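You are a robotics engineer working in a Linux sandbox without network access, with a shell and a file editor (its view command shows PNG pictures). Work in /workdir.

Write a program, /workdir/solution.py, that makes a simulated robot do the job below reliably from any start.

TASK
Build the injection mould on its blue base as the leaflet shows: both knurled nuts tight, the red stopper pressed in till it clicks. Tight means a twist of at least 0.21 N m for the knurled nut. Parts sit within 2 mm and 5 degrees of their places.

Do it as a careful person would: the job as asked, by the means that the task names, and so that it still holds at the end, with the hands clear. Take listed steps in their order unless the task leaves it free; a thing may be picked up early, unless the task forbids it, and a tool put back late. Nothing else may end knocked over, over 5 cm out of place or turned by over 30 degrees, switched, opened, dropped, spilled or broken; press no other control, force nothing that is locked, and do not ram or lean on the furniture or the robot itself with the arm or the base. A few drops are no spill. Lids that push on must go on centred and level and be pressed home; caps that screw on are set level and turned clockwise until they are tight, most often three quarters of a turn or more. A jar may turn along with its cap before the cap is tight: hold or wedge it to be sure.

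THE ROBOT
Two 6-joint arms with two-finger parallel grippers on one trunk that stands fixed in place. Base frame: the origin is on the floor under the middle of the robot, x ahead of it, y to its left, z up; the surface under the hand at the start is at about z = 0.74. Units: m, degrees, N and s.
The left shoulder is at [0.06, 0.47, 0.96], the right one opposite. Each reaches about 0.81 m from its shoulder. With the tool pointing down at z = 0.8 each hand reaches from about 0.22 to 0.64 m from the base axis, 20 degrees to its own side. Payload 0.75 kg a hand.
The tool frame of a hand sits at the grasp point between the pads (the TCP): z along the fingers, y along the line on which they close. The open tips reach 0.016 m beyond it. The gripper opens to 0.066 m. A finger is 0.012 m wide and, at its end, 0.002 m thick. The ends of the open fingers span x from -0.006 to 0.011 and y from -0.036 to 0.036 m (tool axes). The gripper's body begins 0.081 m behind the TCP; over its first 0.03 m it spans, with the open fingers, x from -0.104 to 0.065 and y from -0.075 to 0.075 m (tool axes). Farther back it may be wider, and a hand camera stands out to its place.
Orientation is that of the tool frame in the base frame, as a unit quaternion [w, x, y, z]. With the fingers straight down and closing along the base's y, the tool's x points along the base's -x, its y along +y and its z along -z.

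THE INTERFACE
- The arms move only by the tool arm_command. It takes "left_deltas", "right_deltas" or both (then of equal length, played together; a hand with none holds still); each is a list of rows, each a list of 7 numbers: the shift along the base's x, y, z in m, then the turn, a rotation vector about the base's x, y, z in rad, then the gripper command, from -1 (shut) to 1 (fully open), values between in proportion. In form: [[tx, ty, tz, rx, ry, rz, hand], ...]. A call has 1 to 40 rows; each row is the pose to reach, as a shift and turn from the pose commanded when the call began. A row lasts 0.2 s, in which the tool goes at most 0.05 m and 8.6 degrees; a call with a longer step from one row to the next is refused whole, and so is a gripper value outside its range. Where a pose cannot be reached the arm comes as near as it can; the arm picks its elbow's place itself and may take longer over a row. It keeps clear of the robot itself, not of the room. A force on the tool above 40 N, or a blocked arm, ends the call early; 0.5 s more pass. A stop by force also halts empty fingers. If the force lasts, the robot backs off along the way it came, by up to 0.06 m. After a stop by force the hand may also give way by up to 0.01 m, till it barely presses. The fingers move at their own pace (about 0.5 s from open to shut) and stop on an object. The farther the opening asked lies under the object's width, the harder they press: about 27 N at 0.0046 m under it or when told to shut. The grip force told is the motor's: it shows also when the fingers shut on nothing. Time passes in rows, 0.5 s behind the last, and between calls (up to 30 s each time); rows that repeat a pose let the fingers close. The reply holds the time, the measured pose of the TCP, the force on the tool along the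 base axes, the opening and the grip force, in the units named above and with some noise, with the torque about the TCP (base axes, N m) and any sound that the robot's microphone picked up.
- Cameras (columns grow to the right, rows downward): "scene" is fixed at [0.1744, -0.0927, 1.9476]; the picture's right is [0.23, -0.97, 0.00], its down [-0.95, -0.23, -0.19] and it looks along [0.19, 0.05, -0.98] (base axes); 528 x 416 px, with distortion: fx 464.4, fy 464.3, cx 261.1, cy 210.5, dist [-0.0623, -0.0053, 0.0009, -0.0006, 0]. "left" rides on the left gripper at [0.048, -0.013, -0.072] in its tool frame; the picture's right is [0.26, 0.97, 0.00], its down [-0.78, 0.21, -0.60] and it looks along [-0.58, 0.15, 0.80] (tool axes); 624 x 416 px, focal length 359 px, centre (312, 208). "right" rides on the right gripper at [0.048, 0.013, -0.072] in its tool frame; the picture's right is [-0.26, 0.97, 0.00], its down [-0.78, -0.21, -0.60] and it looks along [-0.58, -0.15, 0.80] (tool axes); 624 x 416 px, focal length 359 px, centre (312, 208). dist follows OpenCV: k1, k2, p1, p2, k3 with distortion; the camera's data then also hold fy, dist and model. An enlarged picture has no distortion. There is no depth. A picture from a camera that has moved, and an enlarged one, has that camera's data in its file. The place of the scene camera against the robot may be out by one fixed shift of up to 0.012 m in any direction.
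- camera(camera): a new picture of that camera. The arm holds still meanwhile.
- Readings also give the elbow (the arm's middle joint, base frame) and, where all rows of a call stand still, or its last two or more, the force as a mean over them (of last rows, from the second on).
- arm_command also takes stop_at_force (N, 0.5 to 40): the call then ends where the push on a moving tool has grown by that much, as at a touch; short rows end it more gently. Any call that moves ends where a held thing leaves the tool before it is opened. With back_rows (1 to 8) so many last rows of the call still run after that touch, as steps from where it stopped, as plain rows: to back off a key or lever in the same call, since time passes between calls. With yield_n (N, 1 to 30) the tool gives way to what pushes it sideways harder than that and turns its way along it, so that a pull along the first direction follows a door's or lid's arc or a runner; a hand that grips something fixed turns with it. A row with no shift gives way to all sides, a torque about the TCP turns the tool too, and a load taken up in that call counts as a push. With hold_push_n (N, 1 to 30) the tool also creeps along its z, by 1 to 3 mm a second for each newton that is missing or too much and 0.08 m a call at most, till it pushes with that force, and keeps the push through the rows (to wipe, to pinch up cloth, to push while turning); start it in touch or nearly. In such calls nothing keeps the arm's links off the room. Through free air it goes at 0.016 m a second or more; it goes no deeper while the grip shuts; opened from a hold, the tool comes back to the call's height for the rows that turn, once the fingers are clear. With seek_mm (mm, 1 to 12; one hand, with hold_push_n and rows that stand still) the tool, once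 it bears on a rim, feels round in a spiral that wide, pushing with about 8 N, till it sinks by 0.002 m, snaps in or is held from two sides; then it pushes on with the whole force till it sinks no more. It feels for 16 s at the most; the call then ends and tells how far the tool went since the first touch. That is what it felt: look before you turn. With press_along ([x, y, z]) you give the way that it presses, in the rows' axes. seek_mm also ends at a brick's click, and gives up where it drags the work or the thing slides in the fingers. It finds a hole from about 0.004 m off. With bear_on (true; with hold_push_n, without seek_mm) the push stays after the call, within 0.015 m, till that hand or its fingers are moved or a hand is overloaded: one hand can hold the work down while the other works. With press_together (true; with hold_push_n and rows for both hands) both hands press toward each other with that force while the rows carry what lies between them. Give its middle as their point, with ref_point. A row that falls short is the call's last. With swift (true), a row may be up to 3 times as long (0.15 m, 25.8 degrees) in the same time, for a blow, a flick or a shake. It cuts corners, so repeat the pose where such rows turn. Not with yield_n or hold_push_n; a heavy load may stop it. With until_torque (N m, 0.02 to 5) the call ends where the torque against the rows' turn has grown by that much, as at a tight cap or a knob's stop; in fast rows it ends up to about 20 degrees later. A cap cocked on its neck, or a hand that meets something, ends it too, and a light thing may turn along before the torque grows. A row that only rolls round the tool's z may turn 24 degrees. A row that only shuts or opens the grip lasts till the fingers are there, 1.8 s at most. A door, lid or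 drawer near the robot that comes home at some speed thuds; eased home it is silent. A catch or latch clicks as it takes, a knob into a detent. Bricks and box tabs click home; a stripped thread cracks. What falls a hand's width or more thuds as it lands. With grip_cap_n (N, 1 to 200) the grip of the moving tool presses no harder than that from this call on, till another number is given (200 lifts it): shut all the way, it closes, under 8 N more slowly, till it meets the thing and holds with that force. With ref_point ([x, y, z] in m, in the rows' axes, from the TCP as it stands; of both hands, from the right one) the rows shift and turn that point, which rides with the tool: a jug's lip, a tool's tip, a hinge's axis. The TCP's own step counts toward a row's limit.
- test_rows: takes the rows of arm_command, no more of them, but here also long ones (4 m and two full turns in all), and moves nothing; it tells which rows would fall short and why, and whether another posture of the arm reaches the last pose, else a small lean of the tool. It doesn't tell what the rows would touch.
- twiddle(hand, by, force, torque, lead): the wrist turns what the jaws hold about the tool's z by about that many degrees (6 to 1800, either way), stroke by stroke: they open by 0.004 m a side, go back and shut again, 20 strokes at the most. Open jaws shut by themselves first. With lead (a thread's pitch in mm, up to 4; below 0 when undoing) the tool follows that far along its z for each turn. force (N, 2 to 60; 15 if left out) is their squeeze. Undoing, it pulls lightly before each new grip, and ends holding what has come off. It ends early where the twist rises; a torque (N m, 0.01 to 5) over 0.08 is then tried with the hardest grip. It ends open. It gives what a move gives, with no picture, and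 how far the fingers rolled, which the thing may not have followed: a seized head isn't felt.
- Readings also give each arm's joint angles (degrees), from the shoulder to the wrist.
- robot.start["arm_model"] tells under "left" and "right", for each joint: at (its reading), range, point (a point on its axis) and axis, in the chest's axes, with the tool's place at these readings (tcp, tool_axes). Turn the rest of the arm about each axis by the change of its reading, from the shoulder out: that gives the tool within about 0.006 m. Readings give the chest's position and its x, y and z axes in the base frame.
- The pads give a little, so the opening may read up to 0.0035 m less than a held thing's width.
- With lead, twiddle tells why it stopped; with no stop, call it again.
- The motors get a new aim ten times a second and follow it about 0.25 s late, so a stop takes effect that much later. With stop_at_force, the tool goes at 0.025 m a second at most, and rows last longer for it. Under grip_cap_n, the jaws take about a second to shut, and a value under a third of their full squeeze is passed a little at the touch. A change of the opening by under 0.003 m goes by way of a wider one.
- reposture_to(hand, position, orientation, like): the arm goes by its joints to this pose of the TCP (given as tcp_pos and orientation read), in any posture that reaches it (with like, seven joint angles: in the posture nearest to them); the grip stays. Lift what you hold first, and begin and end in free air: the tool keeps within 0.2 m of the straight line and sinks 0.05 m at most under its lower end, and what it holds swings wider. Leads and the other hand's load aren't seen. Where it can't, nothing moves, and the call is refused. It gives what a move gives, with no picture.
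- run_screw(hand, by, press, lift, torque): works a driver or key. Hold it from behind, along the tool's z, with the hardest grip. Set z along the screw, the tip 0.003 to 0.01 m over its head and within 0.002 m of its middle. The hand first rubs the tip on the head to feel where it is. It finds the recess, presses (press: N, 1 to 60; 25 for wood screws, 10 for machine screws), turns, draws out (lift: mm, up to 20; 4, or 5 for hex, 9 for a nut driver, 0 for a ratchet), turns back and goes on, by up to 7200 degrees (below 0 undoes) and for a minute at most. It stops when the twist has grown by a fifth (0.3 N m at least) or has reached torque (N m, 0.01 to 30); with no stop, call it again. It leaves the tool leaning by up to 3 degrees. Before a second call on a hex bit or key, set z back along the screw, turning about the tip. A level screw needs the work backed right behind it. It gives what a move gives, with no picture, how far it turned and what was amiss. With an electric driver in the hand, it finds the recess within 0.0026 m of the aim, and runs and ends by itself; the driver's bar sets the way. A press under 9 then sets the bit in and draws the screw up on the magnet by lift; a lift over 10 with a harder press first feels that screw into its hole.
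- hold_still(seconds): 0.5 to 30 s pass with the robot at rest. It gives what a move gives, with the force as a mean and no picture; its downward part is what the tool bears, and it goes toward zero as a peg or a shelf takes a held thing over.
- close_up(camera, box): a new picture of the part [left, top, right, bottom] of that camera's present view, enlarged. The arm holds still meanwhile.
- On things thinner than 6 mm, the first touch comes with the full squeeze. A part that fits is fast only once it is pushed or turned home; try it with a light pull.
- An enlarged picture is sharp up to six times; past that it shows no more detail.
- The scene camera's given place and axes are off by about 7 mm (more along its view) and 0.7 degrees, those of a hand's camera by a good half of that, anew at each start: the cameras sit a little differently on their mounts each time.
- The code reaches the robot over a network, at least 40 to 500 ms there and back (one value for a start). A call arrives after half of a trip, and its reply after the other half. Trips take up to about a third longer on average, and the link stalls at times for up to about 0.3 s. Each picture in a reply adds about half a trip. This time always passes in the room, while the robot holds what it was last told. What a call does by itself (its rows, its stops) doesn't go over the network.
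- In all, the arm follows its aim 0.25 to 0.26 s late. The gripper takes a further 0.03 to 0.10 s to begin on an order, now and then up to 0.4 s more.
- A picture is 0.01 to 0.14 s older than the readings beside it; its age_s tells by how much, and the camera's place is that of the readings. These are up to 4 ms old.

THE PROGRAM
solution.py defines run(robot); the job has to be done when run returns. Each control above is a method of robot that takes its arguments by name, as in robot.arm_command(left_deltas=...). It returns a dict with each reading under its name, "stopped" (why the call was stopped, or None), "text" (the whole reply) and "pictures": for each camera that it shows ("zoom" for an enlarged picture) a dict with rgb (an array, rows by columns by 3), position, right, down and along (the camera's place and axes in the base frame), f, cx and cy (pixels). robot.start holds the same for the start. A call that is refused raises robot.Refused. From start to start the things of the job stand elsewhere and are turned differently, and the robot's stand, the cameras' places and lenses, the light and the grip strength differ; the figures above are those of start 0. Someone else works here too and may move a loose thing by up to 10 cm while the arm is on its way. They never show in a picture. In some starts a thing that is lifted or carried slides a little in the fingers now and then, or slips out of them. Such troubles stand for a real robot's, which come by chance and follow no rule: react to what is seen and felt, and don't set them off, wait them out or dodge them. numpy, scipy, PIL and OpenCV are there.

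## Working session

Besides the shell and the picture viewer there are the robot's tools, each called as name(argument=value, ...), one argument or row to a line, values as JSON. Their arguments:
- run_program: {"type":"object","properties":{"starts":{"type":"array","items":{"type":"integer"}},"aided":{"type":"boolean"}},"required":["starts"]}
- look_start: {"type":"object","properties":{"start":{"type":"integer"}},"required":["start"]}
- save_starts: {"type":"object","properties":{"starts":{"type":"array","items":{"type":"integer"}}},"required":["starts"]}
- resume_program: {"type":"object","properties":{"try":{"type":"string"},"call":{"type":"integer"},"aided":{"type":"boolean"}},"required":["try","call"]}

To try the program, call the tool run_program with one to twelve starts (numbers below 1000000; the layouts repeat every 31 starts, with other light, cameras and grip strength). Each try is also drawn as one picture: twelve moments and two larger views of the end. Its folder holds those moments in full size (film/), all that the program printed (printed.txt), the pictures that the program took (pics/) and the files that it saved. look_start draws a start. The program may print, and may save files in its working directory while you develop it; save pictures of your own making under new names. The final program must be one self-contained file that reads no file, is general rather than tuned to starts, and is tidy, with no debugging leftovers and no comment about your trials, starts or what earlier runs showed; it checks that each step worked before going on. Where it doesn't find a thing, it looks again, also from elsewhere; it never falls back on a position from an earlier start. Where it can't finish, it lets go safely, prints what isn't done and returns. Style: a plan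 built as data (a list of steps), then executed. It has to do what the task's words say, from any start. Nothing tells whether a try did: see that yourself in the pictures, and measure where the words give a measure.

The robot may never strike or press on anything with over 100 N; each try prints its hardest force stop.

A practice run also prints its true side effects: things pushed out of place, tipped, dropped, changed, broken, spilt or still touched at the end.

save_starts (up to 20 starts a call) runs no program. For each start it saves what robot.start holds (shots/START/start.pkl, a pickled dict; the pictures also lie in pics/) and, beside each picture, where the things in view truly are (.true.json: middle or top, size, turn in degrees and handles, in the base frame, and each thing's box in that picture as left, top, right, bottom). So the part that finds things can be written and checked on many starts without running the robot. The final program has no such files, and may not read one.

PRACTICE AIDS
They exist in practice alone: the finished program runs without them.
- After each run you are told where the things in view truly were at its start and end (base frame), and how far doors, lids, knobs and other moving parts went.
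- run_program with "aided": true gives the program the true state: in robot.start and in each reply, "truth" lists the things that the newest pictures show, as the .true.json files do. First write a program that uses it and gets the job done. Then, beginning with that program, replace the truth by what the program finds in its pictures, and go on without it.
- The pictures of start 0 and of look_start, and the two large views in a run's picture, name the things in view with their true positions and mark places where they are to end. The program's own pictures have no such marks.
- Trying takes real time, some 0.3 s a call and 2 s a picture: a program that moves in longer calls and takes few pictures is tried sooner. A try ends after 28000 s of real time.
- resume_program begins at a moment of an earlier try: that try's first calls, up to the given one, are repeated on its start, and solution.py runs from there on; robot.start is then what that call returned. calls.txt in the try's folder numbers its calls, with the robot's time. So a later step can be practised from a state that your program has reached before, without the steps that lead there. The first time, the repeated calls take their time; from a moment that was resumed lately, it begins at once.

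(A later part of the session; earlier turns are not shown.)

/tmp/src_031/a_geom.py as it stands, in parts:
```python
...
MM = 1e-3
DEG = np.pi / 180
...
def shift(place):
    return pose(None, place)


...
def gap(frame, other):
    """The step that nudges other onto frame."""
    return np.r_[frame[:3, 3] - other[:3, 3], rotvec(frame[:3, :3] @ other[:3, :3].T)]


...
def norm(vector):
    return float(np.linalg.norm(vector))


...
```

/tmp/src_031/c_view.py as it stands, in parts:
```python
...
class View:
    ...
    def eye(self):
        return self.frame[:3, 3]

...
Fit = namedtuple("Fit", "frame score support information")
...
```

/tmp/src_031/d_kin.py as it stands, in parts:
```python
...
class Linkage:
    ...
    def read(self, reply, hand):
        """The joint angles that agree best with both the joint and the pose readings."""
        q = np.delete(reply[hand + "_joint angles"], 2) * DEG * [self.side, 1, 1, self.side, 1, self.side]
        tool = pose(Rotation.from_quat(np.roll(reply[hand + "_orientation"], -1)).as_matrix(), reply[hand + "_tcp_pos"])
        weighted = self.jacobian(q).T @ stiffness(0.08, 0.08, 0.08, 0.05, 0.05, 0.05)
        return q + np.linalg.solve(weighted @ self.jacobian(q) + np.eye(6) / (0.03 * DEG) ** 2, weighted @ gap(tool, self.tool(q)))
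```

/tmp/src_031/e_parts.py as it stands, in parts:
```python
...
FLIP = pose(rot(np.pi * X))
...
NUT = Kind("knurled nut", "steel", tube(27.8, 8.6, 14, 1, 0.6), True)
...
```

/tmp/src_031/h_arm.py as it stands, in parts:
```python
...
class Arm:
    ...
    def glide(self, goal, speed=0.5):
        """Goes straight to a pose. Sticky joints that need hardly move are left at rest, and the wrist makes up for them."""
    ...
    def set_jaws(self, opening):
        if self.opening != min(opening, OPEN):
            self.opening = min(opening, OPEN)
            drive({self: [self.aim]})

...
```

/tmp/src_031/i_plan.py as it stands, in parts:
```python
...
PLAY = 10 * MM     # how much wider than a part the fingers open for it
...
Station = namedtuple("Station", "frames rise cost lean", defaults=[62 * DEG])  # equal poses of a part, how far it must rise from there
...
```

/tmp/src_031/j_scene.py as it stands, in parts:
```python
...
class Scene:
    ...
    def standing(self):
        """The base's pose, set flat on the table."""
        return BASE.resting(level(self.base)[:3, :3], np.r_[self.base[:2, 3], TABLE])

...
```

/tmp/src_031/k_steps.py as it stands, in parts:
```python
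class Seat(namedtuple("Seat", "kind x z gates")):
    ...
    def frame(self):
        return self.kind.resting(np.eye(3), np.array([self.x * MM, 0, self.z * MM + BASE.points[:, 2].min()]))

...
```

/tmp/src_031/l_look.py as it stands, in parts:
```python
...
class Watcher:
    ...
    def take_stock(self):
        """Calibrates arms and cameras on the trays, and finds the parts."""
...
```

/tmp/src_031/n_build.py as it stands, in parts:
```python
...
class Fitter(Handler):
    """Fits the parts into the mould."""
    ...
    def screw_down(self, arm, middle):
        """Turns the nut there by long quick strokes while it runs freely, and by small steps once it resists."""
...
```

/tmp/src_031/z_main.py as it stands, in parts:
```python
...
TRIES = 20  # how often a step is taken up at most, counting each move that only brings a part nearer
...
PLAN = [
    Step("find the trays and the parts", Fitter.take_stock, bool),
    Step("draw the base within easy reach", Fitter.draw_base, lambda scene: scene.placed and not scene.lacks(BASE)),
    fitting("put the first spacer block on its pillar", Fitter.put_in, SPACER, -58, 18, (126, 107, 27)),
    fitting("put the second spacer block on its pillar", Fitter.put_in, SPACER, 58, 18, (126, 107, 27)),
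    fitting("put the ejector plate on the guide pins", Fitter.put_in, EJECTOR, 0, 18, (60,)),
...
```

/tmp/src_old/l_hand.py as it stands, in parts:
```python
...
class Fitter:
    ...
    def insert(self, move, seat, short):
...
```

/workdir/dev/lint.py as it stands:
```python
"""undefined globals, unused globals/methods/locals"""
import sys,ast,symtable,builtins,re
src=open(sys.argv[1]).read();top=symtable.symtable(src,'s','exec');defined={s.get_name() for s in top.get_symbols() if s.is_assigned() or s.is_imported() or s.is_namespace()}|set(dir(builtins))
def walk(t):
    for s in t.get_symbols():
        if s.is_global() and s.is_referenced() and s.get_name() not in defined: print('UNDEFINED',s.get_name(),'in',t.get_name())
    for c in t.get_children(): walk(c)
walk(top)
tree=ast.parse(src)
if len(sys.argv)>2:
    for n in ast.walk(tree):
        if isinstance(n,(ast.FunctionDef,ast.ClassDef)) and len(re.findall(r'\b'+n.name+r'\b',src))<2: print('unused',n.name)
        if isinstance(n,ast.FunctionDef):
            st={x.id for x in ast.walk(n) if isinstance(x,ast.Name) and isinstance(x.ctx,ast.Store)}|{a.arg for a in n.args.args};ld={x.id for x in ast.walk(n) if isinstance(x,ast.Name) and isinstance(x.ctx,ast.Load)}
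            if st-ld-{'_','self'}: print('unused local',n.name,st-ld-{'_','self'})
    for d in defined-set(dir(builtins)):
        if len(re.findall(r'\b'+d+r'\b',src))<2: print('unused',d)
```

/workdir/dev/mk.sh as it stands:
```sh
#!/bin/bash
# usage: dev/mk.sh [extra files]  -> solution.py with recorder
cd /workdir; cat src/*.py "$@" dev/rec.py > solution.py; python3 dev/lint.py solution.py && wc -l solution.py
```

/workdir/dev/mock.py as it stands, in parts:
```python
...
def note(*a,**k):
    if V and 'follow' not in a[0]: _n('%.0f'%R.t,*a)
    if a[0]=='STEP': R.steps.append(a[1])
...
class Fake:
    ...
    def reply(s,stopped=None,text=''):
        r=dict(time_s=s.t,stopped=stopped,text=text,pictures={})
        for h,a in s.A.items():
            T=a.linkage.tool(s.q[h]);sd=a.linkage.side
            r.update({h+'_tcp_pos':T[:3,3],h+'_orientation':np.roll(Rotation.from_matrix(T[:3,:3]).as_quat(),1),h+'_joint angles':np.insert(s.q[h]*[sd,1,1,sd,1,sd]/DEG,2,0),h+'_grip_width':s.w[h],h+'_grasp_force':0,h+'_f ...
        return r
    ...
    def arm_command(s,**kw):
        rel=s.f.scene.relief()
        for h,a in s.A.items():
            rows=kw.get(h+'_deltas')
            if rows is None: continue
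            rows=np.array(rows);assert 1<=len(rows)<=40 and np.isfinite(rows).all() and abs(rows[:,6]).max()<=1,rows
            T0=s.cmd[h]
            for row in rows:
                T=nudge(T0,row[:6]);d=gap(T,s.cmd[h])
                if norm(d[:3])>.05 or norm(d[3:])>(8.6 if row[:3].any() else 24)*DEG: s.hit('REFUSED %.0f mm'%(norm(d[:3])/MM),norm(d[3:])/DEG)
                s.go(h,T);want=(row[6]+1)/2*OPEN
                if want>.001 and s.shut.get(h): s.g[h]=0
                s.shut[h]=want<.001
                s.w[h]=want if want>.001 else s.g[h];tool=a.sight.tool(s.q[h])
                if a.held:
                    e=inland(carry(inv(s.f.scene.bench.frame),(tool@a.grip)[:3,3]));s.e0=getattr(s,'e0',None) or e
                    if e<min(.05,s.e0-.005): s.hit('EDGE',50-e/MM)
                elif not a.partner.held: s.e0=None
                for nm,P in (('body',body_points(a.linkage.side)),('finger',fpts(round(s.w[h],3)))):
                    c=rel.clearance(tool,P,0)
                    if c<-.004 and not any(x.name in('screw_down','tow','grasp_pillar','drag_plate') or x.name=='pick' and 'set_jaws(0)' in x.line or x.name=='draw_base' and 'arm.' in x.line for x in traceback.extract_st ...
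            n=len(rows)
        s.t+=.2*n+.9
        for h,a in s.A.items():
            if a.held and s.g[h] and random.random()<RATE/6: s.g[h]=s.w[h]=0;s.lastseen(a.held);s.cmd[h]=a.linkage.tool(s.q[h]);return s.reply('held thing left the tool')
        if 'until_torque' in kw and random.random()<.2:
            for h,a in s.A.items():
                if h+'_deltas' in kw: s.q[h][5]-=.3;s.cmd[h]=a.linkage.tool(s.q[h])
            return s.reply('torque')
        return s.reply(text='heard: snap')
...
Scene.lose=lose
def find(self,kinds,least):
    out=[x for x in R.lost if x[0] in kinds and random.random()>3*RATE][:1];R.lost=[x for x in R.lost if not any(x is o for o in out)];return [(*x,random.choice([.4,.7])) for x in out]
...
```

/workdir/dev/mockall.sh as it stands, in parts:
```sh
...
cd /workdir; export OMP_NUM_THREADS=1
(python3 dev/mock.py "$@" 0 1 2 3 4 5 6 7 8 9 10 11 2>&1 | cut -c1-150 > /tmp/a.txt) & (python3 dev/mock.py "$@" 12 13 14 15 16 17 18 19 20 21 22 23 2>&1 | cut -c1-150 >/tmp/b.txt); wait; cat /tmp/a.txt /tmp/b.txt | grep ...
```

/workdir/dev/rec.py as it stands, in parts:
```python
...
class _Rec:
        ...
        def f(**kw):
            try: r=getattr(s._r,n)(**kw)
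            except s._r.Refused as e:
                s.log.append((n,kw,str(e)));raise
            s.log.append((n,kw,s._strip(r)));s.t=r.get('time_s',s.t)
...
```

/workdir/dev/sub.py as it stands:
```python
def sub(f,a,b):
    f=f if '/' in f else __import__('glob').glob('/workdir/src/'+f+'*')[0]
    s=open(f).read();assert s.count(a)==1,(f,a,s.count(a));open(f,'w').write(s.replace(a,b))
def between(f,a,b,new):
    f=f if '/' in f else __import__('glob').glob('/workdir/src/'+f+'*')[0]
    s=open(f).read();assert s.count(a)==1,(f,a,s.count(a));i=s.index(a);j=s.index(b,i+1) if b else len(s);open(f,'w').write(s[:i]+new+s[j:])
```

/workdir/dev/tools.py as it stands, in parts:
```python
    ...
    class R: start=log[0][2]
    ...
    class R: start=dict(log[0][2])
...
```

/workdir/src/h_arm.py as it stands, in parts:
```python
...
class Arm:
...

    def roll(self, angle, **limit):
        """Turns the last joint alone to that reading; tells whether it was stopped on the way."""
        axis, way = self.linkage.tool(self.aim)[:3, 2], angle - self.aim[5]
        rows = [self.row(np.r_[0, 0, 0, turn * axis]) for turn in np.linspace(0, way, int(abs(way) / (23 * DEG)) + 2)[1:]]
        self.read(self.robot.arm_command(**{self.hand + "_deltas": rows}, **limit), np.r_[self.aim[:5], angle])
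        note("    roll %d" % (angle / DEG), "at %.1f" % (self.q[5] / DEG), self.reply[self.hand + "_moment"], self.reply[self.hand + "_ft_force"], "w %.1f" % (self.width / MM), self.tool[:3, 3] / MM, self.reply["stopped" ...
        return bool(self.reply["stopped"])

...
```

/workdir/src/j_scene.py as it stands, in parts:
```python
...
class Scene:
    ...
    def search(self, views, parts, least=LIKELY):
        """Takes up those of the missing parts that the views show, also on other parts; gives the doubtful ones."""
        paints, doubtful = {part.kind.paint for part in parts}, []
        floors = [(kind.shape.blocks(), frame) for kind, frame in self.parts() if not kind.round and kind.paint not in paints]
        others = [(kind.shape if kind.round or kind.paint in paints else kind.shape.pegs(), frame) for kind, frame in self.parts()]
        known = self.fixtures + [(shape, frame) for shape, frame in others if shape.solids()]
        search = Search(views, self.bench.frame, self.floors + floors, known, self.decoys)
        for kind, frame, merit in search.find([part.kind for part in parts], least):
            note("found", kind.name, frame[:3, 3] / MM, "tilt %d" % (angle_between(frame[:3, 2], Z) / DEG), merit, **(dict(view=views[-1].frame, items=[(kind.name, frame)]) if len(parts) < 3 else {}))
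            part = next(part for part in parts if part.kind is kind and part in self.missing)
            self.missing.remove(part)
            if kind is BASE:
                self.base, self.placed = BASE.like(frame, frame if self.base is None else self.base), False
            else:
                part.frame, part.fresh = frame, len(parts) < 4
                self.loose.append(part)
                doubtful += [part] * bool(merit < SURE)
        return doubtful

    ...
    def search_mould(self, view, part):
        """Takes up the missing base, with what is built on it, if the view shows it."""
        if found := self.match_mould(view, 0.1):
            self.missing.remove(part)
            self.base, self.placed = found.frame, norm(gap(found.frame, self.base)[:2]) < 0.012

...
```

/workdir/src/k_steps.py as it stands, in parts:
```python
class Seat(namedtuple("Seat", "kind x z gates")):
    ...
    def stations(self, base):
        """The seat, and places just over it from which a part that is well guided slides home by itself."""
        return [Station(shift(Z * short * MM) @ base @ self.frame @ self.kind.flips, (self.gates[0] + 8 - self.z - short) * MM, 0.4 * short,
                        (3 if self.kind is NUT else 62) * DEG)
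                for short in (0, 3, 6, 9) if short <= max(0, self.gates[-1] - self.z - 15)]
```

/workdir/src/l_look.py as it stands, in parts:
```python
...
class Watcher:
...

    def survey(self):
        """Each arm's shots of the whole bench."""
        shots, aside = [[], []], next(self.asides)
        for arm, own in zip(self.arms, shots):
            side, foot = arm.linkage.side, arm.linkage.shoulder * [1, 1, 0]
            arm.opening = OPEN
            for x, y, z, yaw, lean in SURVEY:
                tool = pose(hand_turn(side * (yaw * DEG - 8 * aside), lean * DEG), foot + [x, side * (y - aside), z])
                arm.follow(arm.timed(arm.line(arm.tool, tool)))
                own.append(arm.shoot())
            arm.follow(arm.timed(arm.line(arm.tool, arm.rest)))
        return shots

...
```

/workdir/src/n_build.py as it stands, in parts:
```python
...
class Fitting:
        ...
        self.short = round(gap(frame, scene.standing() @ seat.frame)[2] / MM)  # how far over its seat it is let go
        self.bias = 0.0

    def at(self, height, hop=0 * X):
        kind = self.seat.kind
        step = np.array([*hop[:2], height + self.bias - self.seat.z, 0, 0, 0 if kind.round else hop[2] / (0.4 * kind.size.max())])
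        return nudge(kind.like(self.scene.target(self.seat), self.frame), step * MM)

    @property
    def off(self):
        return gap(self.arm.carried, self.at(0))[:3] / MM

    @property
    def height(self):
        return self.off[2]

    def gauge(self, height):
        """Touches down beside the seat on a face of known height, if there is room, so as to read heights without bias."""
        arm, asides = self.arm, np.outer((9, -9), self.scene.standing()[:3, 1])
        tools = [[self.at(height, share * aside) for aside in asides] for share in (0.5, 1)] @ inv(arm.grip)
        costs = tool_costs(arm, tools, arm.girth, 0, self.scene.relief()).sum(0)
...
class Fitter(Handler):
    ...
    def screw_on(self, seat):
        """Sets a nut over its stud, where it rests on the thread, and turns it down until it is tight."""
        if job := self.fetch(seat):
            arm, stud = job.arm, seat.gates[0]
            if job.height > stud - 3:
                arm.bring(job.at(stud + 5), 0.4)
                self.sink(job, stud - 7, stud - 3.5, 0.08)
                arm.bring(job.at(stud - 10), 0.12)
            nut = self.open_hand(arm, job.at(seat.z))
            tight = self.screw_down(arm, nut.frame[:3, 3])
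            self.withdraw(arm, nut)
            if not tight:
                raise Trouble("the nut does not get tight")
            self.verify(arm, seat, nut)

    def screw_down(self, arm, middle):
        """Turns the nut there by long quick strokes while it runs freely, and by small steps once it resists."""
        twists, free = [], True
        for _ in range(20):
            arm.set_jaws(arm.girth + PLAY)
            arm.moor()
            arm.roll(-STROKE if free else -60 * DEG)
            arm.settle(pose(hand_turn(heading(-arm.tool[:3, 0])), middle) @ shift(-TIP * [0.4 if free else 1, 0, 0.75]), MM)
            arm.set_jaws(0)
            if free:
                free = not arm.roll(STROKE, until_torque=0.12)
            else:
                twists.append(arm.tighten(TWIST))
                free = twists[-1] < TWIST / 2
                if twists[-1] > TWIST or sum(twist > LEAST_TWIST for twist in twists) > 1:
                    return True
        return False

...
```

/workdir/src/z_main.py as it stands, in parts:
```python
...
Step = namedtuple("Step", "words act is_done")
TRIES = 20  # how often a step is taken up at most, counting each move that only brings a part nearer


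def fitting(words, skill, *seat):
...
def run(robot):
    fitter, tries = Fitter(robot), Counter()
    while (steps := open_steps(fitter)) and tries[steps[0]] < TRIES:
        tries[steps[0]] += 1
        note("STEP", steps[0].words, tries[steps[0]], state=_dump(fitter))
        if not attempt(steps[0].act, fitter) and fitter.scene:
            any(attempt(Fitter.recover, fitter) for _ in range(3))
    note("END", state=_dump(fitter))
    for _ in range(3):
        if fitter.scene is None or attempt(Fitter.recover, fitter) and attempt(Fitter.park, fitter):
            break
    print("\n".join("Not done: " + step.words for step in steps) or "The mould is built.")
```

```bash
cd /workdir && export OMP_NUM_THREADS=1; python3 - <<'E'
import sys;sys.path.insert(0,'dev')
from sub import *
sub('k','''        return [Station(shift(Z * short * MM) @ base @ self.frame @ self.kind.flips, (self.gates[0] + 8 - self.z - short) * MM, 0.4 * short,
                        (3 if self.kind is NUT else 62) * DEG)
''','''        flips, lean = (self.kind.flips[:1], 3) if self.kind is NUT else (self.kind.flips, 62)
        return [Station(shift(Z * short * MM) @ base @ self.frame @ flips, (self.gates[0] + 8 - self.z - short) * MM, 0.4 * short, lean * DEG)
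''')
sub('j','''                part.frame, part.fresh = frame, len(parts) < 4''','''                part.frame, part.fresh = frame @ FLIP if kind is NUT and frame[2, 2] < 0 else frame, len(parts) < 4''')
sub('j','''norm(gap(found.frame, self.base)[:2]) < 0.012''','''norm(gap(found.frame, self.base) * [1, 1, 0, 0, 0, 0.06]) < 0.012''')
sub('n','''            tight = self.screw_down(arm, nut.frame[:3, 3])
''','''            tight = self.screw_down(arm, nut.frame[:3, 3])
            if not tight and arm.pulls_free():  # its thread has not taken, so it is tried the other way up
                nut.frame = nut.frame @ FLIP
''')
sub('n','''        for _ in range(20):
            arm.set_jaws(arm.girth + PLAY)''','''        for _ in range(12):
            arm.set_jaws(arm.girth + PLAY)''')
sub('h','''    def roll(self, angle, **limit):''','''    def pulls_free(self):
        """Whether what the fingers hold follows a light pull upward."""
        start = self.tool
        self.glide(shift(8 * MM * Z) @ start, 0.1)
        risen = gap(self.tool, start)[2]
        note("    pulled", risen / MM)
        self.glide(start, 0.1)
        return risen > 4 * MM

    def roll(self, angle, **limit):''')
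sub('l','''    def survey(self):''','''    @property
    def clock(self):
        return max((arm.reply["time_s"] for arm in self.arms), default=0)

    def survey(self):''')
sub('z','''TRIES = 20  # how often a step is taken up at most, counting each move that only brings a part nearer
''','''TRIES = 20       # how often a step is taken up at most, counting each move that only brings a part nearer
PATIENCE = 2400  # after how many seconds no further step is taken up
''')
sub('z','''tries[steps[0]] < TRIES:''','''tries[steps[0]] < TRIES and fitter.clock < PATIENCE:''')
s=open('dev/mock.py').read()
s=s.replace("def find(self,kinds,least):","def _mm(self,view,spread,screens=()): return Fit(self.standing(),.7,100,np.eye(6)) if random.random()>RATE and getattr(view,'ok',1) else None\nScene.match_mould=_mm\n_sd=Fitter.screw_down\ndef sd(self,arm,m):\n    r=_sd(self,arm,m);R.n=getattr(R,'n',0)+1\n    return r and not(os.environ.get('LOOSE') and R.n%2)\nFitter.screw_down=sd\ndef find(self,kinds,least):")
s=s.replace("('screw_down','tow',","('screw_down','pulls_free','tow',")
open('dev/mock.py','w').write(s)
E
for d in runs/02[89]_* runs/03*; do awk '/STEP/{if(n)printf "%d+%d ",n,m;n=0;m=0} /roll -160 /{n++} /roll -(59|60) .* w 3[0-9]/{m++}' $d/notes.txt 2>/dev/null; done | tr ' ' '\n' | sort | uniq -c | tr '\n' ';'
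dev/mk.sh
(LOOSE=1 timeout 200 python3 dev/mock.py 9 1 4 2>&1 | cut -c1-220 > /tmp/a.txt) & (LOOSE=1 FLIP="knurled nut" timeout 200 python3 dev/mock.py 21 16 20 2>&1 | cut -c1-220 > /tmp/b.txt); wait; cat /tmp/a.txt /tmp/b.txt
```

```text
     16 20+0;     52 7+1;      1 7+2;      1 8+1;2425 solution.py
=== start 9
Trouble: the nut does not get tight
Trouble: the nut does not get tight
The mould is built.
sim 1383 s, 128 pics, cpu 48 {'draw the base within easy re': 4, 'put the core plate on the pi': 2, 'put the top plate on the bus': 2, 'screw the first knurled nut ': 4, 'screw the second knurled nut': 6}
    (30, 'screw the second knurled', 'EDGE', 'fetch', 'screw_on') 40.8
=== start 1
Trouble: the nut does not get tight
Trouble: the nut does not get tight
The mould is built.
sim 1283 s, 119 pics, cpu 42 {'draw the base within easy re': 4, 'screw the first knurled nut ': 4, 'screw the second knurled nut': 5}
    (27, 'screw the second knurled', 'EDGE', 'fetch', 'screw_on') 33.6
=== start 4
Trouble: the nut does not get tight
Trouble: the nut does not get tight
Trouble: the nut does not get tight
Trouble: the nut does not get tight
Trouble: the nut does not get tight
Trouble: the nut does not get tight
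The mould is built.
sim 2074 s, 160 pics, cpu 59 {'draw the base within easy re': 2, 'put the ejector plate on the': 2, 'put the retainer plate over ': 2, 'put the core plate on the pi': 2, 'screw the first knurled nut ': 4, 'screw the seco
    (6, 'put the ejector plate on', 'limit1', 'put_down', 'fetch') 0.3
    (40, 'screw the second knurled', 'limit1', 'put_down', 'fetch') 1.4
=== start 21
Trouble: the nut does not get tight
Trouble: the nut does not get tight
Trouble: the nut does not get tight
Trouble: the nut does not get tight
The mould is built.
sim 1805 s, 148 pics, cpu 65 {'draw the base within easy re': 2, 'put the first core insert in': 2, 'screw the first knurled nut ': 12, 'screw the second knurled nut': 6, 'put the sprue bush into the ': 2}
    (35, 'screw the second knurled', 'EDGE', 'fetch', 'screw_on') 21.7
=== start 16
Trouble: the nut does not get tight
Trouble: the nut does not get tight
The mould is built.
sim 1576 s, 129 pics, cpu 46 {'draw the base within easy re': 3, 'put the top plate on the bus': 2, 'screw the first knurled nut ': 6, 'screw the second knurled nut': 6}
    (30, 'screw the second knurled', 'EDGE', 'fetch', 'screw_on') 14.7
=== start 20
Trouble: the nut does not get tight
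Trouble: the nut does not get tight
The mould is built.
sim 1546 s, 143 pics, cpu 56 {'draw the base within easy re': 4, 'put the first spacer block o': 2, 'put the retainer plate over ': 2, 'put the core plate on the pi': 2, 'screw the first knurled nut ': 6, 'screw the seco
    (24, 'screw the first knurled ', 'EDGE', 'fetch', 'screw_on') 2.1
    (27, 'screw the first knurled ', 'EDGE', 'fetch', 'screw_on') 24.3
```

```bash
cd /workdir && cat > /tmp/exp.py <<'E'

PATIENCE=2000
def _stock(f):
    Fitter.take_stock(f)
    if int(f.robot.start['left_tcp_pos'][0]*1e4)%2:
        print('EXPERIMENT: one nut is turned over on purpose')
        for p in [p for p in f.scene.loose if p.kind is NUT][:1]: p.frame=p.frame@FLIP
PLAN[0]=PLAN[0]._replace(act=_stock)
E
dev/mk.sh /tmp/exp.py; rm -rf /tmp/src_032; cp -r src /tmp/src_032
```

```text
2433 solution.py
```

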